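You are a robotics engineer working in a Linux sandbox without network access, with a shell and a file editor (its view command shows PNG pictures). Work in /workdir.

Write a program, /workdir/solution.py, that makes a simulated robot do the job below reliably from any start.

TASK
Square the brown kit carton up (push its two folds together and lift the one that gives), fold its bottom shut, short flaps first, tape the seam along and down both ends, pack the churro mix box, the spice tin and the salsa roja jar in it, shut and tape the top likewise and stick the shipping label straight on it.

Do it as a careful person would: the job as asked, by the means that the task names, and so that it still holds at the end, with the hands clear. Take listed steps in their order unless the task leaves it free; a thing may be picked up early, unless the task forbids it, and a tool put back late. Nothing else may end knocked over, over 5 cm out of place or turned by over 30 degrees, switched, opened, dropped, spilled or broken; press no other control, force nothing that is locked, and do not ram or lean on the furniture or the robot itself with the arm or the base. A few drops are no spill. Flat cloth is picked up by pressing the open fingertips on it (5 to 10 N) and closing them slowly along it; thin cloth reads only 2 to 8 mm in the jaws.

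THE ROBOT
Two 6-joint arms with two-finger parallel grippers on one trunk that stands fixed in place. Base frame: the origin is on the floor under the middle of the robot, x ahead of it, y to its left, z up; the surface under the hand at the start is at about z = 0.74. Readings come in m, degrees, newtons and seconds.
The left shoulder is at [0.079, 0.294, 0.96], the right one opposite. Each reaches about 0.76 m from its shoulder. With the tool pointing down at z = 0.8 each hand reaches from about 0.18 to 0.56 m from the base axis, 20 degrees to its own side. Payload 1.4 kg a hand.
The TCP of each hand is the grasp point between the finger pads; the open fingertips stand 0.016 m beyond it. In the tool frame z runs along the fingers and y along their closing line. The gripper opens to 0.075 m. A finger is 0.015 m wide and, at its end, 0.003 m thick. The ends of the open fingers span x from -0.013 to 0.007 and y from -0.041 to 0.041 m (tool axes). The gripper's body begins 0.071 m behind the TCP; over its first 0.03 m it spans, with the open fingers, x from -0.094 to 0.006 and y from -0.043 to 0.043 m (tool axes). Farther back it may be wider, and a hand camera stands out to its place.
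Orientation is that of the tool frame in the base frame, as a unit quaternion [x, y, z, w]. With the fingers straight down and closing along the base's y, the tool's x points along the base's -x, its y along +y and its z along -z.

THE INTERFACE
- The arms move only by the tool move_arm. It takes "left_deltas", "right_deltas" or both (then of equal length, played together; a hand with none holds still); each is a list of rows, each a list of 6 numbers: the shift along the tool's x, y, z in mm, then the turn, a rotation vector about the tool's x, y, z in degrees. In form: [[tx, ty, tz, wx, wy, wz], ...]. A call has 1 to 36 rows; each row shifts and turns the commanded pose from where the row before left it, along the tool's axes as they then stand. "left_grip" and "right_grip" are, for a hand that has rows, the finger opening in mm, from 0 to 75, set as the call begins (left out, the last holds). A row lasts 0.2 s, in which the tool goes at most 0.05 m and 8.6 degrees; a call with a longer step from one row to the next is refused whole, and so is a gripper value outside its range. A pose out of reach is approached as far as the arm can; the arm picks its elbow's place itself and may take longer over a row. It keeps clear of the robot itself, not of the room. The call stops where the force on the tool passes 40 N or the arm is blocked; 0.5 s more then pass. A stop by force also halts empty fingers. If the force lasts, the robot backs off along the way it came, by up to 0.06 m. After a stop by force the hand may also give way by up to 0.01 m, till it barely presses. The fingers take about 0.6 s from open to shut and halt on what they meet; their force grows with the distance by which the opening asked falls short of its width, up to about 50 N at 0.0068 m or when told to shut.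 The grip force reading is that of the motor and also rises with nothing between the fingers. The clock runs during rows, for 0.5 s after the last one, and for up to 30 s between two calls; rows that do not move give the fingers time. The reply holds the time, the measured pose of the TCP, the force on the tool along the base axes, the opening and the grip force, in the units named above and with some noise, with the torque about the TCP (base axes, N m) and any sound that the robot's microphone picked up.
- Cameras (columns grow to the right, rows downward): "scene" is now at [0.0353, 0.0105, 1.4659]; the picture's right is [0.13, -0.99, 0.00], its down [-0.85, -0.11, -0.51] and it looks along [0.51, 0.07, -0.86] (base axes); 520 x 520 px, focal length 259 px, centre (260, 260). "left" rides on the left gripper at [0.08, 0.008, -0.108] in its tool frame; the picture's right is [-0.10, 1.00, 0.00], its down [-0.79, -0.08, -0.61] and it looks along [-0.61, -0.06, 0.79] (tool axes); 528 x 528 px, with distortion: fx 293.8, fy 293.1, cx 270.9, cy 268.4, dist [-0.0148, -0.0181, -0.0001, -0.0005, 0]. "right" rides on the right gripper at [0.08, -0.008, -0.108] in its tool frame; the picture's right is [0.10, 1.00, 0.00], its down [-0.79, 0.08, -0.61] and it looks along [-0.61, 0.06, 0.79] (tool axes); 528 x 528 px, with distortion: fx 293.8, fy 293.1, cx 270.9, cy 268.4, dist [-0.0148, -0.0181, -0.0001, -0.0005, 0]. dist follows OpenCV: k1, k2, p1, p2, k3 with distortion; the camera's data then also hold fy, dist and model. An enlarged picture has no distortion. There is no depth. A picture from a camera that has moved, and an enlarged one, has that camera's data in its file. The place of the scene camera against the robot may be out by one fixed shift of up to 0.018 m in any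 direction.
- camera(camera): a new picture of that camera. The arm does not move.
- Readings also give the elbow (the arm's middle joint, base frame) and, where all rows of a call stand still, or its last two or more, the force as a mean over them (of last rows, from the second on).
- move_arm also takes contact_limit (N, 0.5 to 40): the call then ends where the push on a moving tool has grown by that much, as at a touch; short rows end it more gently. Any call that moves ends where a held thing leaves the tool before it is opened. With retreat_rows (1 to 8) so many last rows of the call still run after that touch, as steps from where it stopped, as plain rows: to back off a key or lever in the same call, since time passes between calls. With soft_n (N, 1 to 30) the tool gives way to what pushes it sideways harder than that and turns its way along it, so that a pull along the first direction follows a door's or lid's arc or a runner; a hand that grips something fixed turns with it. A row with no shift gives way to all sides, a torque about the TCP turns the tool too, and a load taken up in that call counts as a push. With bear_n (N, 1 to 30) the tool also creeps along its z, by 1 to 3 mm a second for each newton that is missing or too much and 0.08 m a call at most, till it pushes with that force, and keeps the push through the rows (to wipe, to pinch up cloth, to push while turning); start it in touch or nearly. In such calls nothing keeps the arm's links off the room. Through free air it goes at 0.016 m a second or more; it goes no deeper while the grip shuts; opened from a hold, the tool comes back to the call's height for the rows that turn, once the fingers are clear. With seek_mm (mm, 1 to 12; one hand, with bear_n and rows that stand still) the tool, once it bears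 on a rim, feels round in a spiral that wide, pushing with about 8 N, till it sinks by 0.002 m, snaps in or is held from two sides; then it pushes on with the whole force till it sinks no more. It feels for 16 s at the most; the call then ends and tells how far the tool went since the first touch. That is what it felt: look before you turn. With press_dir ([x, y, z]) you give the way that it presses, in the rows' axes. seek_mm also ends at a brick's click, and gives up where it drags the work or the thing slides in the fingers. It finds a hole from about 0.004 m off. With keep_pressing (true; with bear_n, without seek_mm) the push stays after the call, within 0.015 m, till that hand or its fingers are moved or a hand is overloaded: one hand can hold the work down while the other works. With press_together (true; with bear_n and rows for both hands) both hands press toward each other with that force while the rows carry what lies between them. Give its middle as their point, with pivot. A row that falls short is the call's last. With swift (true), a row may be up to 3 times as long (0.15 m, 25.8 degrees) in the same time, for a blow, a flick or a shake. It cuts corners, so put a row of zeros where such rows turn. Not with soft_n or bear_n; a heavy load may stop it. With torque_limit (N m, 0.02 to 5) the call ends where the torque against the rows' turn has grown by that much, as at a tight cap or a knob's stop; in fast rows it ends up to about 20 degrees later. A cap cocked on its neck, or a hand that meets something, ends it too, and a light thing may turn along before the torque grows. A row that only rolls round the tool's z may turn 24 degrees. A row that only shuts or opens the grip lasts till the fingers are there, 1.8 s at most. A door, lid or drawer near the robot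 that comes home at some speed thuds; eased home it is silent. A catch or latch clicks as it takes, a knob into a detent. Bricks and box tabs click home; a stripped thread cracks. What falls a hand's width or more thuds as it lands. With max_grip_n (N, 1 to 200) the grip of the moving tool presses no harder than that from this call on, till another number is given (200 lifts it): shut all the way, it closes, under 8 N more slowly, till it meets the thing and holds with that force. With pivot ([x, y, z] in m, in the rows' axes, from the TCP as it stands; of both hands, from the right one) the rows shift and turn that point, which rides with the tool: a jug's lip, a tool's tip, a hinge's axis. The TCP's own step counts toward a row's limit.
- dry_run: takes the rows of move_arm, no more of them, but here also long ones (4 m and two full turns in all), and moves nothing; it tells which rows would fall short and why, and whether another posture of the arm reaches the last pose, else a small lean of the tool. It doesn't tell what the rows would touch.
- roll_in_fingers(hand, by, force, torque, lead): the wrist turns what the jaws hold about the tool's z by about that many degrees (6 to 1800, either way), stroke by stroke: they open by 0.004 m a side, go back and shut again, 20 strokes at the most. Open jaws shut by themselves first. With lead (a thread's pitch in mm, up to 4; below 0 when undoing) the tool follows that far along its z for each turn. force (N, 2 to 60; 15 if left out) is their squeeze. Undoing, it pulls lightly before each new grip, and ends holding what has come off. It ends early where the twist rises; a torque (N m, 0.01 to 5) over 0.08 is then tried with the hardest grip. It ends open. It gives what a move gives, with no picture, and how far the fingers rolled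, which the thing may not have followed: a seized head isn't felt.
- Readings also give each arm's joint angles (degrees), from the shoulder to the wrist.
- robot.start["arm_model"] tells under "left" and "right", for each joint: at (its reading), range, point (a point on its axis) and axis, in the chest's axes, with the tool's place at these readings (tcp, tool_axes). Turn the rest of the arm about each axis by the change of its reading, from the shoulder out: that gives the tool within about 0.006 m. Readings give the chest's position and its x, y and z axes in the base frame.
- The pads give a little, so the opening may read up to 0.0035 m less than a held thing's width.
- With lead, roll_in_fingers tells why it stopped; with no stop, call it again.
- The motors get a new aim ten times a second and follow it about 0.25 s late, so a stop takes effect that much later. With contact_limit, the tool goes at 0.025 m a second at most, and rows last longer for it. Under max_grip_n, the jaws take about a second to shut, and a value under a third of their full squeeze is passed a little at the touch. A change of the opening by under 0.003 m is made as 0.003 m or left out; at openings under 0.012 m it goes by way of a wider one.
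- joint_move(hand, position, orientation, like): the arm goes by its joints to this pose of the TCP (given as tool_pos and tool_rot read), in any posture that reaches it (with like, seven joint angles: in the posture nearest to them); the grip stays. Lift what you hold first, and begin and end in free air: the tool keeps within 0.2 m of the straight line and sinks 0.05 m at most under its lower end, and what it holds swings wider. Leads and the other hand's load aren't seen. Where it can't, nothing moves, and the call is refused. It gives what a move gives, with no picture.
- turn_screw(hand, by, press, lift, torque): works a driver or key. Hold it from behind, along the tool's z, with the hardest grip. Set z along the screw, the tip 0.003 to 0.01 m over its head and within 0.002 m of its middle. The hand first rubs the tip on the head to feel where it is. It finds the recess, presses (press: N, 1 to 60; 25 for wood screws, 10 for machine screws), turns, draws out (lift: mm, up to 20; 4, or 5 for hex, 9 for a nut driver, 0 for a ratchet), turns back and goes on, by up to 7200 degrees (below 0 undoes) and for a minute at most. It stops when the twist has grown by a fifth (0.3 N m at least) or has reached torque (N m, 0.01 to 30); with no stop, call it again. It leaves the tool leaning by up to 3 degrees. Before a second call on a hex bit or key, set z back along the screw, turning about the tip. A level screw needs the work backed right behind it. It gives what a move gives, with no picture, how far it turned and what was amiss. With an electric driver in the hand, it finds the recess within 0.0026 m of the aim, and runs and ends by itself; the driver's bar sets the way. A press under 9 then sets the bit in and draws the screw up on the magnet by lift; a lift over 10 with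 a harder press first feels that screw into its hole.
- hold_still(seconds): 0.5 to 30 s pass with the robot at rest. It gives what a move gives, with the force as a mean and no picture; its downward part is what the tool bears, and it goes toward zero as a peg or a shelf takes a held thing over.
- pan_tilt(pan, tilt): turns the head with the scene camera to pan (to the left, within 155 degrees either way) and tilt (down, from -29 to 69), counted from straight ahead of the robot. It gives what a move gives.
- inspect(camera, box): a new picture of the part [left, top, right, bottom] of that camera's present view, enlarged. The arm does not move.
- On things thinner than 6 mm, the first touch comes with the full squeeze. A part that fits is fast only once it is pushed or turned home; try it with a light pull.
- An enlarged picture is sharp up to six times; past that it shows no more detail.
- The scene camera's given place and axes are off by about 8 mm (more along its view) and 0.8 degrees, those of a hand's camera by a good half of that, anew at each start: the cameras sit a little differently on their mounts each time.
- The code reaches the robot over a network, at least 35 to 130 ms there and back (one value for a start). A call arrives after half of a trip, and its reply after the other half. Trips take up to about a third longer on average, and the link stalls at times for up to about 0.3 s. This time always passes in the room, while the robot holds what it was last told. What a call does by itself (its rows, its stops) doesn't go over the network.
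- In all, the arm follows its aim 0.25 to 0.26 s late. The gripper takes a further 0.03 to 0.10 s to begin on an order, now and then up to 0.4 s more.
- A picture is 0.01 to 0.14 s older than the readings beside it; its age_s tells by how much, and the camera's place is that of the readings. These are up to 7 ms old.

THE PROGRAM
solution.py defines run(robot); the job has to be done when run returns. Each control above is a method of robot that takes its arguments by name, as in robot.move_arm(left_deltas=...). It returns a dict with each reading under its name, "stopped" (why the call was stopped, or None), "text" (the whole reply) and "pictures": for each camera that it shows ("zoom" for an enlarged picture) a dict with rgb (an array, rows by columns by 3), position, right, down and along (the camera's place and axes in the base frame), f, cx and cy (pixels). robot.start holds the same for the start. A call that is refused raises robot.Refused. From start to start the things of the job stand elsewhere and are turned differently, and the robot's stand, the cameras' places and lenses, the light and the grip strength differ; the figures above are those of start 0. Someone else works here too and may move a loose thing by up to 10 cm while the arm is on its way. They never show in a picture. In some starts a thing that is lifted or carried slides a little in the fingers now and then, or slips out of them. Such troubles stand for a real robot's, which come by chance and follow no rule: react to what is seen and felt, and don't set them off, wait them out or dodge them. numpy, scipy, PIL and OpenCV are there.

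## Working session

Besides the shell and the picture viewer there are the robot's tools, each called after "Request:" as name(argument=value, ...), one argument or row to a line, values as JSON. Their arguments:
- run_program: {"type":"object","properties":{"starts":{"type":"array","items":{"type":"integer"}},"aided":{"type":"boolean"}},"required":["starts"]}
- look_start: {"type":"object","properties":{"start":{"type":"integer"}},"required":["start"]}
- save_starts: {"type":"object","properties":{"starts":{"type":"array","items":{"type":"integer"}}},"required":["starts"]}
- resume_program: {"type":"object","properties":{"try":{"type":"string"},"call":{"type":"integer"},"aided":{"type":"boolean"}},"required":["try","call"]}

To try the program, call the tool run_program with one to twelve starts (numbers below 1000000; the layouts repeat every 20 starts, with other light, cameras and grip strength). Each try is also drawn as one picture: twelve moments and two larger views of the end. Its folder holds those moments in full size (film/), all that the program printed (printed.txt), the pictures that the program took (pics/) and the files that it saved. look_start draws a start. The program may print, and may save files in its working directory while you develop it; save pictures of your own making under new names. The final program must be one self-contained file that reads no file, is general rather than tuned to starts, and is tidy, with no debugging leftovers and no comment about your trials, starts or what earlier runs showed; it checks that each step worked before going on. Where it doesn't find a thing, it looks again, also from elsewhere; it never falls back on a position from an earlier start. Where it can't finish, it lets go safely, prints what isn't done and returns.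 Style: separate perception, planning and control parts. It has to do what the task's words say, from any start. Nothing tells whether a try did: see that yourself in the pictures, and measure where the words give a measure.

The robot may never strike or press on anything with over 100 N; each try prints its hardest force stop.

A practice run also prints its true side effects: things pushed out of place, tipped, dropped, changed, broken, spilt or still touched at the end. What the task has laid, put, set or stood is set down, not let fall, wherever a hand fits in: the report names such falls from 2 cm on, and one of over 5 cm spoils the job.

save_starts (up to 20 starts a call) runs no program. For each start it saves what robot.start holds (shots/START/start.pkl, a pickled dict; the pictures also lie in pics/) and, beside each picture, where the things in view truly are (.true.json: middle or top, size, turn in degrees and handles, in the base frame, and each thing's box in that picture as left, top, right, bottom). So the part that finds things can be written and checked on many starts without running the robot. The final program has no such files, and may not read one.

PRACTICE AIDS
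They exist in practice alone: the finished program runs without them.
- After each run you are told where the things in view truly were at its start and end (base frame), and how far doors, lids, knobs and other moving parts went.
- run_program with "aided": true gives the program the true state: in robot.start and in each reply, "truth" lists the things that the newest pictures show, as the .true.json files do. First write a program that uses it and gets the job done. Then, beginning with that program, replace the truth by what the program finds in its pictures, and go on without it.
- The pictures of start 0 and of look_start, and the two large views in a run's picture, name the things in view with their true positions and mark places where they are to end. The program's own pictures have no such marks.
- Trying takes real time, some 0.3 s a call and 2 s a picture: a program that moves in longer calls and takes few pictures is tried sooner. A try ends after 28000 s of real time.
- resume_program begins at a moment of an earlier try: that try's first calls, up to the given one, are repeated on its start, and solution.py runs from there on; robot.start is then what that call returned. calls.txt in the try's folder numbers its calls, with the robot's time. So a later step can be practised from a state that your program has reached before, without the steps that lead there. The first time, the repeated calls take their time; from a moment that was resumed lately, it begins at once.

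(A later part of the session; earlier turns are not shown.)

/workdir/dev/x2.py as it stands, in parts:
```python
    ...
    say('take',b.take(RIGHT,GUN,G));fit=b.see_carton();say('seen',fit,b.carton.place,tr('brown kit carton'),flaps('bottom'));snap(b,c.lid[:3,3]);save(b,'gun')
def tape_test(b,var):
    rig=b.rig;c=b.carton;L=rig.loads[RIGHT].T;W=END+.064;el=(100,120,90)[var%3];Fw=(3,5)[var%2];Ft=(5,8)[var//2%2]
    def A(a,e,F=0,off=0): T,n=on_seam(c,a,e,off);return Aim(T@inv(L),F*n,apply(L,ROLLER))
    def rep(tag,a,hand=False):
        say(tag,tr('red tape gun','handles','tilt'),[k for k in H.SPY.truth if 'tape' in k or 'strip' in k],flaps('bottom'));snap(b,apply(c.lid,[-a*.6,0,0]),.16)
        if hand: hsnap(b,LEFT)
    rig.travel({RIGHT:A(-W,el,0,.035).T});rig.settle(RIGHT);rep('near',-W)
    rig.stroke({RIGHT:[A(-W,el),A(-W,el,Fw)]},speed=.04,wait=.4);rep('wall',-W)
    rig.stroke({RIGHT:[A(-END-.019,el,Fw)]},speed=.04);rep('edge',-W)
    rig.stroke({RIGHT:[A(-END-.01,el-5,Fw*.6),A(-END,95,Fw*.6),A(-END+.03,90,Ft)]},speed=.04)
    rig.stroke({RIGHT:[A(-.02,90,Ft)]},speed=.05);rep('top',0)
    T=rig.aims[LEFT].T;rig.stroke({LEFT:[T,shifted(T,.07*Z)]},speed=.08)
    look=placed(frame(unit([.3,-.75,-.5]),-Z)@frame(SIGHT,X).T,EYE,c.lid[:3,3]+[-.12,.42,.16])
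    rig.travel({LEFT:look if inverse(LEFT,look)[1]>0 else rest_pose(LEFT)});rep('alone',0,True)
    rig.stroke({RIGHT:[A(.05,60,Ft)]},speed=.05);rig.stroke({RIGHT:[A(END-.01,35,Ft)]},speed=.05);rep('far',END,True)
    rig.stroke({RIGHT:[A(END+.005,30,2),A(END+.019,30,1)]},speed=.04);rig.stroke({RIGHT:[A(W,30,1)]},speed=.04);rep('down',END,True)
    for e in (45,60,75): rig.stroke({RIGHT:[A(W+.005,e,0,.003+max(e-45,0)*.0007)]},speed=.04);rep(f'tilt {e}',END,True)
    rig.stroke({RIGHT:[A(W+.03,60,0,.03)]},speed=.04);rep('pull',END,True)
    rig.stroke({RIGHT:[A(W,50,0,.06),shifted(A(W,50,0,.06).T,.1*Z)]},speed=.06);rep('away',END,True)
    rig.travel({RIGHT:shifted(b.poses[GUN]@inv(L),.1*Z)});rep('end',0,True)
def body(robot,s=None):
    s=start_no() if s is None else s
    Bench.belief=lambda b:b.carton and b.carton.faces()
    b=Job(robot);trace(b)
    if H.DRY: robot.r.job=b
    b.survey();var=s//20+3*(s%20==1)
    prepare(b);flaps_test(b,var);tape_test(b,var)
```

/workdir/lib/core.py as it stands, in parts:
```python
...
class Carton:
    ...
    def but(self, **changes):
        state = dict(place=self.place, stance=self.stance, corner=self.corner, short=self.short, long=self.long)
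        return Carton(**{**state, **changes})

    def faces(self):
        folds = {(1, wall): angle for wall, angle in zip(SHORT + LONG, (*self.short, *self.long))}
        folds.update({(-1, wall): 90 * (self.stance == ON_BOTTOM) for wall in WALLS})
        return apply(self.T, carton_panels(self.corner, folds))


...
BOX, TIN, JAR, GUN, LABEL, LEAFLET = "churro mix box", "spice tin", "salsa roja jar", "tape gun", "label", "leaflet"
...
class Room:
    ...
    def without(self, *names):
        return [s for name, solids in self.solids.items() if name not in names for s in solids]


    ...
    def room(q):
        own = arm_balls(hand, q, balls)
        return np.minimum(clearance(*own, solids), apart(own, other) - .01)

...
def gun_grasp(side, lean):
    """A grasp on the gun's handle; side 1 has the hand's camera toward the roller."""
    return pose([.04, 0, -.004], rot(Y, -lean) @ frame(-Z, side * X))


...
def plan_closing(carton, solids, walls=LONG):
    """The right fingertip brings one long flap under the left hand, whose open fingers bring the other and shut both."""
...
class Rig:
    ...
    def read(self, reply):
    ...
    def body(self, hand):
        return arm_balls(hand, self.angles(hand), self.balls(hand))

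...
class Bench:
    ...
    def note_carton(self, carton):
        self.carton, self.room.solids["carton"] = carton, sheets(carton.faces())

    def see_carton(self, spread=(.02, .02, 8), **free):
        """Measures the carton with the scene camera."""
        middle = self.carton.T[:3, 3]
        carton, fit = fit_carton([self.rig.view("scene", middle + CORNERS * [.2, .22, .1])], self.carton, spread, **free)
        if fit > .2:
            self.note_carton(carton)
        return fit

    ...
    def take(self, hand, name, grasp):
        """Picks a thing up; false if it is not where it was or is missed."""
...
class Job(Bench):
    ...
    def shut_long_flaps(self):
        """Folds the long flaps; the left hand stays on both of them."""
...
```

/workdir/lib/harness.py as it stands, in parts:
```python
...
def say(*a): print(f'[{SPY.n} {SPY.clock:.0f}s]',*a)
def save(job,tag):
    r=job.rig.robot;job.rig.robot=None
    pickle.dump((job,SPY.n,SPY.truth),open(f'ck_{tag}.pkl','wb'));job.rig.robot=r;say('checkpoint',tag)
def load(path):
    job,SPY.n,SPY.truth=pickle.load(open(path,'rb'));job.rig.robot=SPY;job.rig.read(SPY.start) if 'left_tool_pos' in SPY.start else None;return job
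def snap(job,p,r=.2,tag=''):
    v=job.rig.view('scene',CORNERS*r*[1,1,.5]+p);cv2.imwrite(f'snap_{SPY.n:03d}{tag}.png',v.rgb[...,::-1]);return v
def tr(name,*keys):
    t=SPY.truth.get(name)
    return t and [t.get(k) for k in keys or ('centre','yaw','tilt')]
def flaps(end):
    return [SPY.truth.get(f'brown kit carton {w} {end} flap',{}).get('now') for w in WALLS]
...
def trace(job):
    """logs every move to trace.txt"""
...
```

```bash
cd /workdir; cat src/60_rig.py src/70_bench.py
```

```text
# ======================================================================================
# Control: the robot, moved in true (calibrated) poses
# ======================================================================================

ROW_TIME, ROW_SHIFT, ROW_TURN, ROWS_A_CALL = .2, .048, 8.2, 36


class Stopped(Failure):
    """The robot ended a move early."""


class Load:
    """What a hand carries: its name, its pose in the tool frame, its weight and where that acts."""

    def __init__(self, name, T, weight=0., middle=(0, 0, 0)):
        self.name, self.T, self.weight, self.middle = name, T, weight, apply(T, middle)


class Rig:
    def __init__(self, robot, room):
        self.robot, self.room, self.calibration = robot, room, Calibration()
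        self.reply, self.read_poses, self.readings, self.widths = {}, {}, {}, {}
        self.read(robot.start)
        self.commanded = dict(self.read_poses)
        self.aims = {hand: Aim(self.tool(hand)) for hand in HANDS}
        self.openings = dict(self.widths)
        self.loads = {hand: None for hand in HANDS}
        self.scene = robot.start["pictures"]["scene"]

    def read(self, reply):
        self.reply = reply
        for hand in HANDS:
            self.read_poses[hand] = pose(reply[hand + "_tool_pos"], Rotation.from_quat(reply[hand + "_tool_rot"]).as_matrix())
            self.readings[hand] = np.delete(reply[hand + "_joint angles"], 2)
            exact = inverse(hand, self.read_poses[hand])[0]
            if np.abs(exact - self.readings[hand]).max() < .5:
                self.readings[hand] = exact
            self.widths[hand] = reply[hand + "_gripper_width"]

    def angles(self, hand):
        return self.readings[hand] + self.calibration.offsets[hand]

    def tool(self, hand):
        return forward(hand, self.angles(hand))

    def balls(self, hand, width=None):
        load = self.loads[hand]
        carried = thing_balls(load.name, load.T) if load else NO_BALLS
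        return np.vstack([hand_balls(self.widths[hand] if width is None else width), carried])

    def body(self, hand):
        return arm_balls(hand, self.angles(hand), self.balls(hand))

    def recalibrate(self, calibration):
        self.calibration = calibration
        self.aims = {hand: Aim(self.tool(hand)) for hand in HANDS}

    def command_for(self, hand, q, aim=None):
        """The pose to command so that the arm comes to rest at the true angles q."""
        ahead = q - self.calibration.offsets[hand]
        if self.loads[hand]:
            ahead = ahead + give(hand, q, self.loads[hand].middle, self.loads[hand].weight * Z)
        if aim is not None and aim.force.any():
            ahead = ahead + give(hand, q, aim.at, aim.force)
        return forward(hand, np.clip(ahead, LIMITS[:, 0] + .5, LIMITS[:, 1] - .5))

    def send(self, commands, openings=None, **options):
        """Plays lists of commanded poses, one per row."""
        count = max(len(poses) for poses in commands.values())
        for first in range(0, count, ROWS_A_CALL):
            call = dict(options)
            for hand, poses in commands.items():
                rows = []
                for k in range(first, min(count, first + ROWS_A_CALL)):
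                    target = poses[min(k, len(poses) - 1)]
                    step = inv(self.commanded[hand]) @ target
                    rows.append(np.r_[1000 * step[:3, 3], rotation_vector(step[:3, :3])].tolist())
                    self.commanded[hand] = target
                call[hand + "_deltas"] = rows
                if first == 0 and hand in (openings or {}):
                    self.openings[hand] = openings[hand]
                    call[hand + "_grip"] = 1000 * float(openings[hand])
            self.read(self.robot.move_arm(**call))
            if self.reply["stopped"]:
                for hand in commands:
                    self.commanded[hand], self.aims[hand] = self.read_poses[hand], Aim(self.tool(hand))
                raise Stopped(self.reply["stopped"])

    def stroke(self, paths, speed=.12, turning=35, openings=None, wait=0., **options):
        """Takes the hands through their lists of aims or poses, in step and in straight lines."""
        paths = {hand: [a if isinstance(a, Aim) else Aim(a) for a in path] for hand, path in paths.items()}
        commands = {hand: [] for hand in paths}
        last, aims = dict(self.commanded), dict(self.aims)

        def command(hand, aim):
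            q, margin = inverse(hand, aim.T)
            if margin < -15:
                raise Failure(f"a pose is out of the {hand} arm's reach")
            return self.command_for(hand, q, aim)

        for k in range(max(len(path) for path in paths.values())):
            goals = {hand: path[min(k, len(path) - 1)] for hand, path in paths.items()}
            ends = {hand: command(hand, aim) for hand, aim in goals.items()}
            spans = np.array([gap(last[hand], ends[hand]) for hand in paths]).max(0)
            count = max(1, int(np.ceil((spans / [speed, turning]).max() / ROW_TIME - .1)))
            for hand in paths:
                drift = inv(command(hand, aims[hand])) @ last[hand]
                for t in np.arange(1, count + 1) / count:
                    commands[hand].append(command(hand, aims[hand].toward(goals[hand], t)) @ between(drift, np.eye(4), t))
            last.update(ends)
            aims.update(goals)
        self.aims = aims
        rest = round(wait / ROW_TIME)
        self.send(self.paced({hand: poses + poses[-1:] * rest for hand, poses in commands.items()}), openings, **options)

    def paced(self, commands, factor=1):
        """Splits the rows that are too long."""
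        result = {hand: [] for hand in commands}
        last = dict(self.commanded)
        for poses in zip(*commands.values()):
            spans = np.array([gap(last[hand], T) for hand, T in zip(commands, poses)]).max(0)
            count = int((spans / [ROW_SHIFT, ROW_TURN]).max() / factor) + 1
            for hand, T in zip(commands, poses):
                result[hand] += [between(last[hand], T, (k + 1) / count) for k in range(count)]
                last[hand] = T
        return result

    def grip(self, openings, wait=.4, **options):
        self.send({hand: [self.commanded[hand]] * max(1, round(wait / ROW_TIME)) for hand in openings}, openings, **options)

    def pause(self, seconds):
        while seconds > .4:
            self.read(self.robot.hold_still(seconds=min(seconds, 30.)))
            seconds -= 30

    def travel(self, goals, openings=None, ignoring=()):
        """Brings the hands to their poses through free air, together where they can."""
        openings = openings or {}
        solids = self.room.without(*ignoring)
        balls = {hand: self.balls(hand, max(self.widths[hand], openings.get(hand, 0))) for hand in HANDS}
        targets = {}
        for hand, T in goals.items():
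            targets[hand], margin = inverse(hand, T)
            if margin < 0:
                raise Failure(f"a pose is out of the {hand} arm's reach")
        for order in itertools.permutations(goals):
            at, routes = {hand: self.angles(hand) for hand in HANDS}, {}
            try:
                for hand in order:
                    other = arm_balls(OTHER[hand], at[OTHER[hand]], balls[OTHER[hand]])
                    routes[hand] = find_route(hand, at[hand], targets[hand], balls[hand], solids, other)
                    at[hand] = targets[hand]
                break
            except Failure:
                if order[-1] == next(iter(goals)):
                    raise
        pace = 1 if any(self.loads[hand] for hand in goals) else 2
        rows = {hand: self.timed(hand, route, pace) for hand, route in routes.items()}
        if len(rows) == 2:
            first, second = order
            for delay in range(len(rows[first]) + 1):
                timing = {first: rows[first], second: rows[second][:1] * delay + rows[second]}
                count = max(len(q) for q in timing.values())
                timing = {hand: np.array(q + q[-1:] * (count - len(q))) for hand, q in timing.items()}
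                if apart(*(arm_balls(hand, timing[hand], balls[hand]) for hand in HANDS)).min() > .03:
                    break
            rows = timing
        commands = {hand: [self.command_for(hand, q) for q in angles[1:]] for hand, angles in rows.items()}
        self.aims.update({hand: Aim(T) for hand, T in goals.items()})
        self.send(self.paced(commands, pace), openings, **({"swift": True} if pace > 1 else {}))

    @staticmethod
    def timed(hand, route, pace):
        """The joint angles at each row of a route, slower around its corners."""
        rows = [route[0]]
        for a, b in zip(route, route[1:]):
            tools = forward(hand, np.linspace(a, b, 9))
            span = max((np.array(gap(p, q)) / [ROW_SHIFT, ROW_TURN]).max() for p, q in zip(tools, tools[1:])) * 8.3
            steps = np.ones(int(span / pace) + 1 + (pace > 1))
            steps[[0, -1]] = 1 / pace
            rows += [a + (b - a) * t for t in np.cumsum(steps) / steps.sum()]
        return rows

    def settle(self, *hands, within=.002):
        """Moves hands that stand in free air by what they still lack to their aims."""
        commands = {}
        for hand in hands:
            lack = self.aims[hand].T @ inv(self.tool(hand))
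            distance, angle = gap(self.aims[hand].T, self.tool(hand))
            if distance > within or angle > 1.5:
                commands[hand] = [lack @ self.commanded[hand]]
        if commands:
            self.send(self.paced(commands))

    def face_table(self):
        """Turns the head, where the scene camera rides on it, to the middle of the table."""
        if "head pan, tilt" in self.robot.start:
            self.read(self.robot.pan_tilt(pan=-15, tilt=57))
            self.scene = self.robot.camera(camera="scene")["pictures"]["scene"]

    def view(self, camera, around=None):
        """A new view; the scene camera's is enlarged to the given points."""
        if around is None:
            picture = self.robot.camera(camera=camera)["pictures"][camera]
        else:
            whole = View("scene", self.scene, picture_pose(self.scene) @ self.calibration.errors["scene"])
            uv, size = whole.project(around), np.array(whole.rgb.shape[1::-1])
            low, high = np.clip(uv.min(0), 0, size - 60), np.clip(uv.max(0), 60, size)
            picture = self.robot.inspect(camera="scene", box=[int(c) for c in (*low, *high)])["pictures"]["zoom"]
        view = View(camera, picture, picture_pose(picture))
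        view.readings = dict(self.readings)
        view.mount = view.T if camera == "scene" else inv(self.read_poses[camera]) @ view.T
        view.T = self.calibration.camera_pose(view)
        for hand in HANDS:
            view.hide(*self.body(hand))
        if camera == "scene" and np.linalg.norm(view.T[:2, 3]) > .2:
            view.hide(np.linspace([0, 0, .6], [0, 0, 1.45], 30), np.full(30, .035))
            view.hide(np.array([[.03, y, 1.47] for y in (-.05, 0, .05)]), np.full(3, .06))
        return view


# ======================================================================================
# Control: keeping track of the things on the table, and carrying them
# ======================================================================================

SURE = .4  # the least fit at which a thing counts as seen


class Bench:
    def __init__(self, robot):
        self.room = Room()
        self.rig = Rig(robot, self.room)
        self.table = None
        self.carton = None
        self.poses, self.homes = {}, {}

    def rest(self, *hands):
        self.rig.travel({hand: rest_pose(hand) for hand in hands})

    def overview(self):
        return [self.rig.view("scene", CORNERS * [.3, .24, .04] + [.5, y, TABLE + .04]) for y in (.25, -.17, -.6)]

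    def survey(self):
        """Finds all things and calibrates the arms and cameras on them."""
        rig, room = self.rig, self.room
        room.solids["unknown"] = UNKNOWN
        rig.face_table()
        rig.travel({hand: rest_pose(hand) for hand in HANDS}, dict.fromkeys(HANDS, OPEN))
        views = self.overview()
        self.table, (carton, fit) = find_table(views), find_flat_carton(views)
        if fit < .2:
            raise Failure("the flat carton is not to be seen")
        carton = carton.place
        found = {name: find_thing(views, name, whereabouts(name, carton, self.table)) for name in SHAPES}
        looks = [look_poses(hand, apply(planar(*carton, TABLE), [.075 - .11 * SIDE[hand], 0, 0]), room.without(), 5)
                 for hand in HANDS]
        for poses in zip(*looks):
            rig.travel(dict(zip(HANDS, poses)))
            views += [rig.view(hand) for hand in HANDS]
        calibration, carton, places, share = calibrate(views, carton, {n: p for n, (p, q) in found.items() if q > SURE})
        if share < .6:
            raise Failure("the cameras do not agree on the things' places")
        rig.recalibrate(calibration)
        self.table = find_table(views[:3])
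        room.solids[LEAFLET] = leaflet_solids(find_leaflet(views[:3], carton)[0])
        self.note_carton(Carton(carton, corner=FLAT))
        for name in SHAPES:
            place, fit = fit_thing(views, name, places[name], (.003, .003, 2)) if name in places else (None, 0)
            if fit < SURE:
                place, fit = find_thing(views, name, whereabouts(name, carton, self.table))
            if fit < SURE * .7:
                raise Failure(f"the {name} is not to be seen")
            self.note(name, resting(name, *place))
        room.solids["feeder"] = [solid(self.poses[LABEL], FEEDER_SIZE, FEEDER_MIDDLE)]
        del room.solids["unknown"]
        self.homes = dict(self.poses)

    def note(self, name, T):
        self.poses[name], self.room.solids[name] = T, thing_solids(name, T)

    def note_carton(self, carton):
        self.carton, self.room.solids["carton"] = carton, sheets(carton.faces())

    def see_carton(self, spread=(.02, .02, 8), **free):
        """Measures the carton with the scene camera."""
        middle = self.carton.T[:3, 3]
        carton, fit = fit_carton([self.rig.view("scene", middle + CORNERS * [.2, .22, .1])], self.carton, spread, **free)
        if fit > .2:
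            self.note_carton(carton)
        return fit

    def confirm(self, name, views):
        """Whether the views show the thing about where it was; if so, its pose is refined."""
        place, fit = fit_thing(views, name, place_of(self.poses[name]), (.012, .012, 8))
        if fit > SURE:
            self.note(name, resting(name, *place))
        return fit > SURE

    def find_again(self, name):
        self.rest(*HANDS)
        place, fit = find_thing(self.overview(), name, on_table(self.table))
        if fit < SURE:
            raise Failure(f"the {name} is not to be seen")
        self.note(name, resting(name, *place))

    def take(self, hand, name, grasp):
        """Picks a thing up; false if it is not where it was or is missed."""
        rig = self.rig
        rig.travel({hand: backed(self.poses[name] @ grasp, APPROACH)}, {hand: OPEN})
        if not self.confirm(name, [rig.view(hand)]):
            return False
        at = self.poses[name] @ grasp
        rig.stroke({hand: [backed(at, .045), at]}, wait=.2)
        if gap(rig.tool(hand), at)[0] < .012:
            rig.grip({hand: 0}, max_grip_n=SQUEEZES[name])
            if abs(rig.widths[hand] - gripped_width(name)) < .006:
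                del self.room.solids[name]
                rig.loads[hand] = Load(name, inv(rig.tool(hand)) @ self.poses[name], WEIGHTS[name], ROLL * (name == GUN))
                rig.stroke({hand: [shifted(at, (.05 if name == GUN else .02) * Z)]})
                return True
        rig.grip({hand: OPEN})
        rig.stroke({hand: [backed(at, APPROACH)]})
        return False

    def put(self, hand, goal):
        """Sets what the hand holds down at the goal and backs away."""
        rig, load = self.rig, self.rig.loads[hand]
        at = goal @ inv(load.T)
        rig.travel({hand: shifted(at, (.04 if load.name == GUN else .02) * Z)})
        rig.stroke({hand: [shifted(at, -.002 * Z)]}, speed=.08)
        rig.loads[hand] = None
        rig.stroke({hand: [at]})
        rig.grip({hand: OPEN})
        self.note(load.name, rig.tool(hand) @ load.T)
        self.note(load.name, resting(load.name, *place_of(self.poses[load.name])))
        rig.stroke({hand: [backed(at, APPROACH)]}, speed=.2)

    def carry(self, name, goals, costs, hands=HANDS):
        """Carries a thing to the best of the goals."""
        for _ in range(3):
            hand, grasp, goal = plan_transfer(name, self.poses[name], goals, costs, self.room.without(name), hands)
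            self.make_way(hand)
            if self.take(hand, name, grasp):
                return self.put(hand, goal)
            self.find_again(name)
        raise Failure(f"the {name} could not be picked up")

    def make_way(self, hand):
        """Sends the other hand to its rest."""
        if gap(self.rig.tool(OTHER[hand]), rest_pose(OTHER[hand]))[0] > .05:
            self.rest(OTHER[hand])
```

```bash
cd /workdir; cat src/50_room.py src/52_handling.py; cat build.sh lg tr mk.sh dry.py
```

```text
# ======================================================================================
# Planning: clearance and routes
# ======================================================================================

NO_BALLS = np.zeros((0, 4))
PEDESTAL = [(pose([0, 0, .9]), np.array([.06, .06, .6])), (pose([.03, .01, 1.5]), np.array([.09, .12, .09]))]


class Aim:
    """A tool pose, with the force that a point of the tool is to exert there."""

    def __init__(self, T, force=(0, 0, 0), at=fingertip()):
        self.T, self.force, self.at = T, np.array(force, float), at

    def toward(self, other, t):
        return Aim(between(self.T, other.T, t), self.force * (1 - t) + other.force * t, other.at)


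def solid(T, size, middle=(0, 0, 0)):
    """An obstacle: a pose and half sizes."""
    return T @ pose(middle), np.asarray(size) / 2


def sheets(faces):
    """Obstacles for boards with these faces."""
    solids = []
    for a, b, c, d in faces:
        axes = frame(np.cross(b - a, d - a), b - a)
        solids.append(solid(pose((a + c) / 2, axes), [np.linalg.norm(b - a), np.linalg.norm(d - a), BOARD]))
    return solids


UNKNOWN = [solid(pose([.7, -.1, TABLE]), [1.1, 2.2, .16]), solid(pose([.9, -.2, TABLE]), [.5, 1., .62])]


def leaflet_solids(place):
    foot = planar(*place, TABLE) @ pose([0, 0, 0], rot(X, -LEAFLET_LEAN))
    return [solid(foot, [LEAFLET_SIZE[0], .06, LEAFLET_SIZE[1]], [0, .03, LEAFLET_SIZE[1] / 2])]


def thing_solids(name, T):
    if name == GUN:
        return [solid(T, [.12, .022, .034]), solid(T, [.1, .1, .058], ROLL), solid(T, [.075, .06, .058], [.21, -.02, 0]),
                solid(T, [.07, .05, .01], [.06, .02, -.024])]
    if name == LABEL:
        return [solid(T, LABEL_SIZE + [0, 0, .004])]
    return [solid(T, GOODS[name])]


def thing_balls(name, T):
    """A thing as balls, in the frame in which it has the pose T."""
    if name == GUN:
        balls = [(x, 0, 0, .017) for x in (-.045, -.015, .015, .045)]
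        balls += [(*(ROLL + .03 * heading(a)), .028) for a in range(0, 360, 45)]
        balls += [(*(p + z * Z), .012) for p in (ROLLER, (.215, -.01, 0), (.195, -.02, 0)) for z in (-.017, 0, .017)]
    else:
        size = LABEL_SIZE + .004 if name == LABEL else GOODS[name]
        radius = size.min() / 2
        balls = [(*((size / 2 - radius) * [x, y, 0]), radius) for x in (-1, 0, 1) for y in (-1, 0, 1)]
    balls = np.array(balls)
    return np.c_[apply(T, balls[:, :3]), balls[:, 3]]


def clearance(middles, radii, solids):
    """The least distance between balls (..., n, 3) and obstacles."""
    least = np.full(middles.shape[:-2], 1.)
    for T, half in solids:
        over = np.abs((middles - T[:3, 3]) @ T[:3, :3]) - half
        distance = np.sqrt((np.maximum(over, 0) ** 2).sum(-1)) + np.minimum(over.max(-1), 0)
        least = np.minimum(least, (distance - radii).min(-1))
    return least


def apart(first, second):
    """The least distance between two sets of balls."""
    (a, a_radii), (b, b_radii) = first, second
    square = (a * a).sum(-1)[..., :, None] + (b * b).sum(-1)[..., None, :] - 2 * a @ np.swapaxes(b, -1, -2)
    return (np.sqrt(np.maximum(square, 0)) - a_radii[:, None] - b_radii).min((-1, -2))


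class Room:
    """The obstacles by name."""

    def __init__(self):
        self.solids = {"table": [solid(pose([.7, -.1, TABLE - .058]), [1.1, 2.2, .1])], "robot": PEDESTAL}

    def without(self, *names):
        return [s for name, solids in self.solids.items() if name not in names for s in solids]


def ease(hand, poses, balls, solids):
    """For tool poses (..., 4, 4): the joints' margin and the clearance of the arm."""
    q, margin = inverse(hand, poses)
    clear = np.full(margin.shape, -1.)
    if (margin > 0).any():
        clear[margin > 0] = clearance(*arm_balls(hand, q[margin > 0], balls), solids)
    return margin, clear


def merit(hand, strokes, balls, solids, enough=.02):
    """For strokes (n, steps, 4, 4): positive where all steps are in reach and clear, 1 where they amply are."""
    strokes = np.asarray(strokes)
    result = np.minimum((inverse(hand, strokes)[1].min(-1) - 3) / 12, 1)
    for part in np.array_split(np.flatnonzero(result > 0), 1 + len(result) * strokes.shape[1] // 2000):
        if len(part):
            result[part] = np.minimum(result[part], ease(hand, strokes[part], balls, solids)[1].min(-1) / enough)
    return result


def joint_line(hand, a, b, step=.02):
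    """Joint angles from a to b, so close that no part of the arm jumps farther than the step."""
    travel = np.radians(np.abs(b - a)) @ [.5, .5, .4, .28, .22, .14]
    return np.linspace(a, b, 2 + int(travel / step))


def find_route(hand, start, goal, balls, solids, other):
    """Joint waypoints from start to goal that keep clear of the obstacles and of the other arm's balls."""
    def room(q):
        own = arm_balls(hand, q, balls)
        return np.minimum(clearance(*own, solids), apart(own, other) - .01)

    ends = np.array([start, goal])
    end_room, end_tools = room(ends), forward(hand, ends)

    def passable(q):
        away = np.linalg.norm(forward(hand, q)[:, None, :3, 3] - end_tools[:, :3, 3], axis=-1)
        return room(q) >= np.minimum((end_room - .003 + .15 * away).min(1), .025)

    if passable(joint_line(hand, start, goal)).all():
        return [start, goal]
    random = np.random.default_rng(0)
    near = [shifted(backed(T, back), up * Z) for T in end_tools for back in (0, .05, .1) for up in (0, .05, .11, .2)]
    q, margin = inverse(hand, np.array(near))
    nodes = np.vstack([ends, q[margin > 1], rest_angles(hand)])
    blocked = set()
    for count in (30, 80, 150):
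        mixes = start + (goal - start) * random.uniform(-.1, 1.1, (count, 6)) + random.normal(0, 1, (count, 6)) * [15, 20, 20, 25, 20, 20]
        mixes = np.clip(mixes, LIMITS[:, 0] + 3, LIMITS[:, 1] - 3)
        mixes = mixes[np.abs(inverse(hand, forward(hand, mixes))[0] - mixes).max(1) < .1]
        nodes = np.vstack([nodes, mixes[passable(mixes)]])
        cost = np.linalg.norm((nodes[:, None] - nodes) * [1.5, 1.5, 1.2, .8, .7, .5], axis=-1) + 15
        queue, done = [(cost[0, 1], 0., [0])], set()
        for _ in range(400):
            if not queue:
                break
            _, length, path = heapq.heappop(queue)
            last, leg = path[-1], tuple(path[-2:])
            if last in done or leg in blocked:
                continue
            if len(leg) == 2 and not passable(joint_line(hand, *nodes[list(leg)])).all():
                blocked.add(leg)
                continue
            if last == 1:
                return list(nodes[path])
            done.add(last)
            for k in set(range(len(nodes))) - done:
                heapq.heappush(queue, (length + cost[last, k] + cost[k, 1] * (k != 1), length + cost[last, k], path + [k]))
    raise Failure(f"no clear way for the {hand} arm")


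def rest_pose(hand):
    """Where a hand waits, out of the way and of the cameras' sight."""
    out = heading(55 * SIDE[hand])
    return pose([.06, .3 * SIDE[hand], 1.03] + .27 * out, frame(-Z + .15 * out, -out))


def rest_angles(hand):
    return inverse(hand, rest_pose(hand))[0]


# ======================================================================================
# Planning: looking, picking and placing
# ======================================================================================

EYE, SIGHT = np.array([.08, 0, -.108]), unit([-.27, 0, 1])  # the hand camera and its freest line of sight
APPROACH = .07
WEIGHTS = {BOX: 1.4, TIN: .7, JAR: 1.4, GUN: 4.5, LABEL: 0}
SQUEEZES = {BOX: 12, TIN: 12, JAR: 15, GUN: 200}


def look_poses(hand, target, solids, count, distances=(.32, .45)):
    """Poses on the hand's own side from which it sees the target, with the wrist set most differently."""
    random = np.random.default_rng(0)
    sights = unit(random.normal(0, .5, (1200, 3)) * [1, 1, 0] - Z)
    poses = np.array([placed(frame(sight, heading(random.uniform(0, 360))) @ frame(SIGHT, X).T, EYE,
                             target - random.uniform(*distances) * sight) for sight in sights])
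    poses = poses[SIDE[hand] * (poses[:, 1, 3] - target[1]) > 0]
    poses = poses[merit(hand, poses[:, None], hand_balls(OPEN), solids, .04) > .9]
    if len(poses) < count:
        raise Failure(f"the {hand} hand finds no place to look from")
    wrists = inverse(hand, poses)[0][:, 3:] * [1, 1, .6]
    chosen = [np.linalg.norm(wrists - wrists.mean(0), axis=1).argmin()]
    while len(chosen) < count:
        chosen.append(np.linalg.norm(wrists[:, None] - wrists[chosen], axis=-1).min(1).argmax())
    return poses[sorted(chosen, key=lambda k: wrists[k, 2])]


def gun_grasp(side, lean):
    """A grasp on the gun's handle; side 1 has the hand's camera toward the roller."""
    return pose([.04, 0, -.004], rot(Y, -lean) @ frame(-Z, side * X))


def grasps(name):
    """Tool poses on a thing, in its frame, and how much each is disliked."""
    if name == GUN:
        choices = [(gun_grasp(side, lean), abs(lean) / 150) for side in (-1, 1) for lean in (-20, -10, 0, 10, 20, 30)]
    else:
        height = .023 - GOODS[name][2] / 2
        choices = [(pose(height * Z, frame(-Z, heading(yaw)) @ rot(X, roll) @ rot(Y, lean)), abs(lean) / 150 + abs(roll) / 25)
                   for yaw in range(0, 360, 20 if name == JAR else 180) for roll in ((0,) if name == JAR else (-10, 0, 10))
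                   for lean in (-45, -30, -15, 0, 12, 24)]
    return np.array([grasp for grasp, _ in choices]), np.array([dislike for _, dislike in choices])


def handling(hand, poses, grips, solids):
    """The merit (poses, grips) of taking or leaving a thing at each pose with each grasp."""
    at = (poses[:, None] @ grips).reshape(-1, 4, 4)
    strokes = np.stack([at, at @ pose(-APPROACH * Z), pose(.04 * Z) @ at], 1)
    return merit(hand, strokes, hand_balls(OPEN), solids, .012).reshape(len(poses), len(grips))


def plan_transfer(name, start, goals, costs, solids, hands=HANDS):
    """The best hand, grasp and goal for carrying a thing from start to one of the goals."""
    grips, dislikes = grasps(name)
    best = -np.inf, None
    for hand in hands:
        picks = handling(hand, start[None], grips, solids)[0]
        usable = [k for k in np.argsort(dislikes - picks)[:8] if picks[k] > 0]
        if usable and len(goals):
            merits = np.minimum(handling(hand, goals, grips[usable], solids), picks[usable])
            scores = np.where(merits > 0, merits - dislikes[usable] - costs[:, None], -np.inf)
            goal, grip = np.unravel_index(scores.argmax(), scores.shape)
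            best = max(best, (scores.max(), (hand, grips[usable[grip]], goals[goal])), key=lambda plan: plan[0])
    if best[1] is None:
        raise Failure(f"no way to carry the {name}")
    return best[1]


def free_places(name, near, table, solids, swept, reach=.45):
    """Poses on the table at which a thing is clear of the obstacles and of the swept balls."""
    front, left, right = table
    step = .04 if name == GUN else .02
    grid = np.array([(x, y, yaw) for x in np.arange(front + .03, .66, step) for y in np.arange(right, left, step)
                     for yaw in range(0, 360, 15 if name == GUN else 45) if np.hypot(x - near[0], y - near[1]) < reach])
    poses = np.array([resting(name, *place) for place in grid])
    balls = thing_balls(name, np.eye(4))
    middles, radii = np.einsum("nij,bj->nbi", poses[:, :3, :3], balls[:, :3]) + poses[:, None, :3, 3], balls[:, 3]
    inside = ((middles[..., :2] - radii[:, None] > [front + .015, right + .015]) & (middles[..., 1:2] + radii[:, None] < left - .015))
    keep = inside.all((1, 2))
    keep[keep] = clearance(middles[keep], radii, solids) > .02
    keep[keep] = swept.distance(middles[keep], radii) > .012
    return poses[keep]


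class Swept:
    """The part of the table's plan that low-moving balls pass over."""

    def __init__(self):
        self.free = np.ones(GRID.shape[:2], np.uint8)

    @staticmethod
    def cells(points):
        return np.round((points[..., :2] - GRID[0, 0, :2]) / GRID_STEP).astype(int)

    def add(self, middles, radii, height=.048):
        middles, radii = np.reshape(middles, (-1, 3)), np.broadcast_to(radii, np.shape(middles)[:-1]).ravel()
        low = middles[:, 2] - radii < TABLE + height
        for (i, j), radius in zip(self.cells(middles[low]), radii[low]):
            cv2.circle(self.free, (int(j), int(i)), int(radius / GRID_STEP + .5), 0, -1)

    def add_strokes(self, strokes):
        for hand, poses in strokes.items():
            self.add(*arm_balls(hand, inverse(hand, np.array(poses))[0], hand_balls(.02)))

    def add_faces(self, faces):
        for face in faces:
            cv2.fillConvexPoly(self.free, self.cells(face)[:, ::-1].astype(np.int32), 0)

    def distance(self, middles, radii):
        cells = np.clip(self.cells(middles), 0, np.array(self.free.shape) - 1)
        return (cv2.distanceTransform(self.free, cv2.DIST_L2, 5)[cells[..., 0], cells[..., 1]] * GRID_STEP - radii).min(-1)
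#!/bin/sh
/workdir/mk.sh
( echo "import sys; sys.path.insert(0,'/workdir/lib')"; echo "from harness import *"; cat $1; echo; echo "def run(robot): main(robot, body)" ) > /workdir/solution.py
#!/bin/sh
# lg RUN START [pattern] [width]
sed 's/np.float64//g; s/array//g; s/  */ /g; s/\[ /[/g; s/ \]/]/g; s/,//g; s/\. / /g; s/\.\]/]/g; s/[()]//g' /workdir/runs/*$1_start$2/log.txt | grep -E "${3:-.}" | grep -v '^ *[~^]*$' | cut -c1-${4:-170}
#!/bin/sh
# tr RUN START [pattern] [width]
cat /workdir/runs/*$1_*$2/trace.txt | grep -E "${3:-.}" | cut -c1-${4:-190}
#!/bin/sh
cat /workdir/src/[0-9]*.py > /workdir/lib/core.py
import os;os.environ['OMP_NUM_THREADS']=os.environ['OPENBLAS_NUM_THREADS']='1'
import sys;sys.path.insert(0,'/workdir/lib');sys.path.insert(0,'/workdir')
import harness as H,traceback,cv2
cv2.setNumThreads(1)
from mock import *
import solution
H.DRY=True
for s in map(int,sys.argv[1:]):
    d=f'/tmp/dry/start{s}';os.system(f'rm -rf {d}');os.makedirs(d);os.chdir(d)
    m=Mock(LAY[s]);H.SPY=H.Spy(m);print('==',s)
    try: solution.body(H.SPY)
    except Exception: traceback.print_exc(limit=-3,file=sys.stdout)
    print('== time',round(m.t),'cpu',round(m.compute),'pics',m.pics,'beyond',m.worst[:6],flush=True)
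```

```bash
cd /workdir; python - <<'E'
src=open('dev/x2.py').read()
tape=src[src.index('def tape_test'):src.index('def body')]
open('dev/x3.py','w').write('import harness as H\n'+tape+'''def body(robot,s=None):
    Bench.belief=lambda b:b.carton and b.carton.faces()
    b=load('/workdir/runs/022_start42/ck_short.pkl');trace(b);c=b.carton;rig=b.rig
    say(c.place,c.corner,c.short,tr('brown kit carton'),flaps('bottom'))
    b.note_carton(c.but(short=90,corner=90))
    b.shut_long_flaps();say('held',flaps('bottom'),tr('brown kit carton'));snap(b,c.lid[:3,3])
    say('take',b.take(RIGHT,GUN,gun_grasp(1,0)));fit=b.see_carton();say('seen',fit,b.carton.place,tr('brown kit carton'),flaps('bottom'));snap(b,c.lid[:3,3]);save(b,'gun')
    tape_test(b,0)
''')
E
./build.sh dev/x3.py; ./lg 022 42 'checkpoint|seen|stands'; tail -3 runs/022_start42/calls.txt | cut -c1-200; sed -n '80,84p' runs/022_start42/calls.txt | cut -c1-200; python -c "
import sys;sys.path.insert(0,'lib')
import pickle,harness
from core import *
j,n,t=pickle.load(open('runs/022_start42/ck_short.pkl','rb'));print(n,j.carton.place,j.carton.corner,j.carton.short,t['brown kit carton'])
c=j.carton.but(short=90,corner=90)
print(plan_closing(c,j.room.without('carton'))[2])
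for k in t: print(k)
"
```

```text
[55 83s] checkpoint clear
[69 118s] stands [0.417 -0.117 -91.439] 86.61205336757185 [[0.339 -0.115 0.866] -98.0 90] 96.2
[69 118s] checkpoint turned
[81 141s] seen 0.8020833333333334 [0.41 -0.115 -98.382] 88.87369595401775 [99.433 97.626]
[82 141s] checkpoint short
[98 173s] seen 0.11690821256038646 [0.41 -0.115 -98.382] [[0.419 -0.074 0.866] -146.0 90] [21.7 92.0 51.0 94.0]
[99 173s] checkpoint gun
131 212.1 s move_arm
132 212.2 s inspect
133 212.2 s camera
80 141.4 s move_arm
81 141.5 s inspect
82 141.7 s inspect
83 146.5 s move_arm
84 147.9 s move_arm
82 [  0.41   -0.115 -98.382] 88.87369595401775 [99.433 97.626] {'name': 'brown kit carton', 'centre': [0.34, -0.103, 0.866], 'size': [0.22, 0.101, 0.004], 'yaw': -98.0, 'tilt': 90, 'foot_top_z': [0.816, 0.917]}
0.6363197340578561
brown kit carton
churro mix box
brown kit carton inside
spice tin
salsa roja jar
shipping label
brown kit carton front bottom flap
brown kit carton left bottom flap
brown kit carton back bottom flap
brown kit carton left wall
brown kit carton back wall
brown kit carton front top flap
brown kit carton left top flap
brown kit carton back top flap
label feeder
red tape gun
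folded teal t-shirt
brown kit carton right bottom flap
brown kit carton right wall
brown kit carton right top flap
```

Request:
resume_program(
  try="022_start42",
  call=82,
  aided=true,
)

```text
start 42: the program ran to its end; ended at 197 s after 48 calls; force stops 0; side effects: tk gun is still touched; picture: runs/023_start42/film.png
truly, at the start (base frame, m): brown kit carton middle [0.5, -0.18, 0.742], turned -90.0 degrees; churro mix box middle [0.492, 0.045, 0.759], turned -94.0 degrees; brown kit carton inside top [0.455, -0.18, 0.818], turned -90.0 degrees; spice tin middle [0.384, 0.017, 0.756], turned -20.0 degrees; salsa roja jar middle [0.474, 0.177, 0.76], turned 121.0 degrees; shipping label middle [0.615, 0.075, 0.815], turned -90.0 degrees; brown kit carton front bottom flap middle [0.411, -0.18, 0.742], turned to 0.0 degrees (shut 90.0, open 0.0); brown kit carton left bottom flap middle [0.415, -0.145, 0.748], turned to 0.0 degrees (shut 90.0, open 0.0); brown kit carton back bottom flap middle [0.411, -0.33, 0.751], turned to 0.0 degrees (shut 90.0, open 0.0); brown kit carton left wall middle [0.5, -0.145, 0.748], turned to 2.0 degrees (shut 90.0, open 0.0); brown kit carton back wall middle [0.5, -0.33, 0.751], turned to 178.0 degrees (shut 90.0, open 0.0); brown kit carton front top flap middle [0.589, -0.18, 0.742], turned to 0.0 degrees (shut 90.0, open 0.0); brown kit carton left top flap middle [0.585, -0.145, 0.748], turned to 0.0 degrees (shut 90.0, open 0.0); brown kit carton back top flap middle [0.589, -0.33, 0.751], turned to 0.0 degrees (shut 90.0, open 0.0); label feeder middle [0.641, 0.075, 0.777], turned -90.0 degrees; red tape gun middle [0.529, -0.591, 0.769], turned 10.0 degrees
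truly, at the end (base frame, m): brown kit carton middle [0.375, 0.032, 0.866], turned -124.0 degrees; churro mix box middle [0.588, 0.275, 0.759], turned -89.0 degrees; spice tin middle [0.382, 0.293, 0.756], turned 0.0 degrees; salsa roja jar middle [0.474, 0.177, 0.76], turned 121.0 degrees; shipping label middle [0.615, 0.075, 0.815], turned -90.0 degrees; red tape gun middle [0.414, -0.014, 1.036], turned -68.0 degrees; brown kit carton front bottom flap middle [0.384, 0.026, 0.954], turned to 15.8 degrees (shut 90.0, open 0.0); brown kit carton back bottom flap middle [0.499, -0.061, 0.955], turned to -1.5 degrees (shut 90.0, open 0.0); brown kit carton left bottom flap middle [0.477, 0.048, 0.908], turned to 97.3 degrees (shut 90.0, open 0.0); brown kit carton back wall middle [0.499, -0.06, 0.866], turned to 92.6 degrees (shut 90.0, open 0.0); brown kit carton left wall middle [0.5, 0.078, 0.866], turned to 87.4 degrees (shut 90.0, open 0.0); brown kit carton right wall middle [0.374, -0.107, 0.866], turned to 87.4 degrees (shut 90.0, open 0.0); brown kit carton front top flap middle [0.376, 0.031, 0.778], turned to 1.6 degrees (shut 90.0, open 0.0); brown kit carton left top flap middle [0.499, 0.078, 0.782], turned to 1.2 degrees (shut 90.0, open 0.0); brown kit carton right top flap middle [0.374, -0.107, 0.782], turned to 0.0 degrees (shut 90.0, open 0.0); label feeder middle [0.641, 0.075, 0.777], turned -90.0 degrees
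truly, parts that move: brown kit carton front bottom flap turns from 90 (shut) to 0 (open) degrees: 0 at the start, -3.4 to 38.6 on the way, 15.8 at the end; brown kit carton left bottom flap turns from 90 (shut) to 0 (open) degrees: 0 at the start, 0 to 157.2 on the way, 97.3 at the end; brown kit carton back bottom flap turns from 90 (shut) to 0 (open) degrees: 0 at the start, -3.8 to 37.1 on the way, -1.5 at the end; brown kit carton left wall turns from 90 (shut) to 0 (open) degrees: 2 at the start, 2 to 134.2 on the way, 87.4 at the end; brown kit carton back wall turns from 90 (shut) to 0 (open) degrees: 178 at the start, 45.8 to 178 on the way, 92.6 at the end; brown kit carton front top flap turns from 90 (shut) to 0 (open) degrees: 0 at the start, -3.1 to 2.9 on the way, 1.6 at the end; brown kit carton left top flap turns from 90 (shut) to 0 (open) degrees: 0 at the start, 0 to 3.6 on the way, 1.2 at the end; brown kit carton back top flap turns from 90 (shut) to 0 (open) degrees: 0 at the start, -0.9 to 1.9 on the way, 0.8 at the end
```

```bash
cd /workdir; ./lg 023 42 . 200; ./tr 023 start42 . 200 | head -24
```

```text
[82 142s] [0.41 -0.115 -98.382] 88.87369595401775 [99.433 97.626] [[0.34 -0.103 0.866] -98.0 90] [-1.4 92.5 -1.4 94.4]
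[89 153s] held [13.9 92.4 15.1 95.3] [[0.356 -0.106 0.866] -102.0 90]
[95 161s] take True
[96 161s] seen 0.09116161616161617 [0.41 -0.115 -98.382] [[0.375 -0.118 0.866] -97.0 90] [14.9 92.3 -1.5 103.1]
[97 161s] checkpoint gun
[98 166s] near [[[0.362 -0.349 1.12]] 96] ['red tape gun'] [14.9 92.3 -1.5 103.1]
[100 169s] wall [[[0.366 -0.319 1.118]] 95] ['red tape gun'] [15.0 92.3 -1.5 103.1]
[102 171s] edge [[[0.366 -0.306 1.171]] 97] ['red tape gun'] [15.0 92.3 -1.5 103.1]
[105 175s] top [[[0.382 -0.2 1.16]] 92] ['red tape gun'] [15.1 92.4 -1.5 104.5]
[108 180s] alone [[[0.384 -0.172 1.164]] 93] ['red tape gun'] [15.3 92.4 -1.5 94.4]
[112 186s] far [[[0.425 0.092 1.126]] 94] ['red tape gun'] [15.5 93.2 -1.5 94.2]
[116 188s] down [[[0.425 0.095 1.124]] 94] ['red tape gun'] [18.5 93.2 -1.5 94.2]
[119 190s] tilt 45 [[[0.412 0.049 1.152]] 96] ['red tape gun'] [22.1 93.2 -1.5 94.2]
[122 192s] tilt 60 [[[0.406 -0.005 1.167]] 98] ['red tape gun'] [28.1 93.2 -1.5 94.2]
[125 194s] tilt 75 [[[0.399 -0.057 1.139]] 95] ['red tape gun'] [16.9 93.2 -1.5 100.5]
[128 197s] pull [[[0.41 0.018 1.125]] 95] ['red tape gun'] [15.8 92.4 -1.5 97.3]
Traceback most recent call last:
 File "solution.py" line 31 in body
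 tape_testb0
 File "solution.py" line 22 in tape_test
 rig.stroke{RIGHT:[AW500.06shiftedAW500.06.T.1*Z]}speed=.06;rep'away'ENDTrue
 File "/workdir/lib/core.py" line 1436 in stroke
 ends = {hand: commandhand aim for hand aim in goals.items}
 File "/workdir/lib/core.py" line 1431 in command
 raise Failuref"a pose is out of the {hand} arm's reach"
core.Failure: a pose is out of the right arm's reach
[130 197s] end
83 145s body/shut_long_flaps/travel L lag[-1 -0 2] F[0 0 2] w75 R lag[-1 -3 4] F[0 -1 0] w0 | [340 -103 866] -98 90 c92 [-1 92 -1 94]  
84 146s body/shut_long_flaps/stroke L lag[-2 -4 -4] F[1 0 -0] w75 R lag[5 2 -3] F[3 -5 -4] w0 | [333 -102 866] -104 89 c92 [3 92 5 94]  
85 148s body/shut_long_flaps/stroke L lag[-3 -11 -4] F[-3 -9 4] w75 R lag[10 16 -4] F[1 8 4] w0 | [331 -100 866] -106 90 c92 [14 92 14 94]  
86 149s body/shut_long_flaps/stroke L lag[-1 -11 -3] F[-1 -7 6] w75 R lag[8 19 -1] F[-0 8 4] w0 | [331 -100 866] -106 90 c92 [33 92 32 94]  
87 150s body/shut_long_flaps/stroke L lag[-1 -16 0] F[-3 -12 6] w75 R lag[10 31 -3] F[1 8 5] w0 | [329 -100 866] -106 90 c92 [39 92 37 94]  
88 152s body/shut_long_flaps/stroke L lag[-11 -36 -21] F[-3 -8 4] w75 R lag[1 21 5] F[1 2 -1] w0 | [328 -99 866] -106 90 c92 [31 92 30 94]  
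89 153s body/shut_long_flaps/stroke L lag[-14 -31 -7] F[-4 -5 17] w56 R lag[0 0 -4] F[0 -1 -1] w0 | [356 -106 866] -102 90 c87 [14 92 15 95]  
91 156s body/take/travel R lag[-1 2 0] F[-3 -6 -1] w75 | [375 -118 866] -97 90 c87 [15 92 -2 103]  
93 158s body/take/stroke R lag[2 -0 3] F[-2 -1 0] w75 | [375 -118 866] -97 90 c87 [15 92 -2 103]  
94 160s body/take/grip R lag[1 -1 2] F[-1 -1 -1] w22 | [375 -118 866] -97 90 c87 [15 92 -2 103]  
95 161s body/take/stroke R lag[1 2 -1] F[4 7 -5] w22 | [375 -118 866] -97 90 c87 [15 92 -2 103]  
98 166s body/tape_test/travel R lag[1 1 1] F[1 3 -2] w22 | [375 -118 866] -97 90 c87 [15 92 -2 103]  
100 169s body/tape_test/stroke R lag[7 2 -2] F[5 2 -5] w22 | [375 -118 866] -97 90 c87 [15 92 -2 103]  
102 171s body/tape_test/stroke R lag[-22 1 12] F[0 0 -6] w22 | [374 -118 866] -97 90 c88 [15 92 -2 103]  
104 173s body/tape_test/stroke R lag[44 -17 -25] F[5 0 -3] w22 | [372 -117 866] -98 90 c89 [15 92 -2 104]  
105 175s body/tape_test/stroke R lag[106 -23 -25] F[10 1 2] w22 | [371 -117 866] -99 90 c89 [15 92 -2 104]  
107 178s body/tape_test/stroke L lag[-2 3 1] F[-5 -9 -5] w45 | [403 -51 866] -108 90 c87 [15 92 -2 94]  
108 180s body/tape_test/travel L lag[1 -1 -3] F[0 3 3] w45 | [403 -50 866] -108 90 c87 [15 92 -2 94]  
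111 184s body/tape_test/stroke R lag[8 -7 -17] F[2 -0 -4] w22 | [400 -10 866] -119 90 c87 [16 93 -2 94]  
112 186s body/tape_test/stroke R lag[35 -2 -18] F[4 -1 -4] w22 | [395 -5 866] -122 89 c87 [16 93 -2 94]  
115 187s body/tape_test/stroke R lag[57 -2 -6] F[3 0 -4] w22 | [394 -4 866] -123 90 c87 [16 93 -2 94]  
116 188s body/tape_test/stroke R lag[56 -1 38] F[4 -0 -1] w22 | [391 -3 866] -123 89 c87 [18 93 -2 94]  
119 190s body/tape_test/stroke R lag[36 3 38] F[-3 2 2] w22 | [390 -2 866] -123 89 c87 [22 93 -2 94]  
122 192s body/tape_test/stroke R lag[26 7 42] F[-2 2 2] w22 | [389 -1 866] -122 90 c87 [28 93 -2 94]  
```

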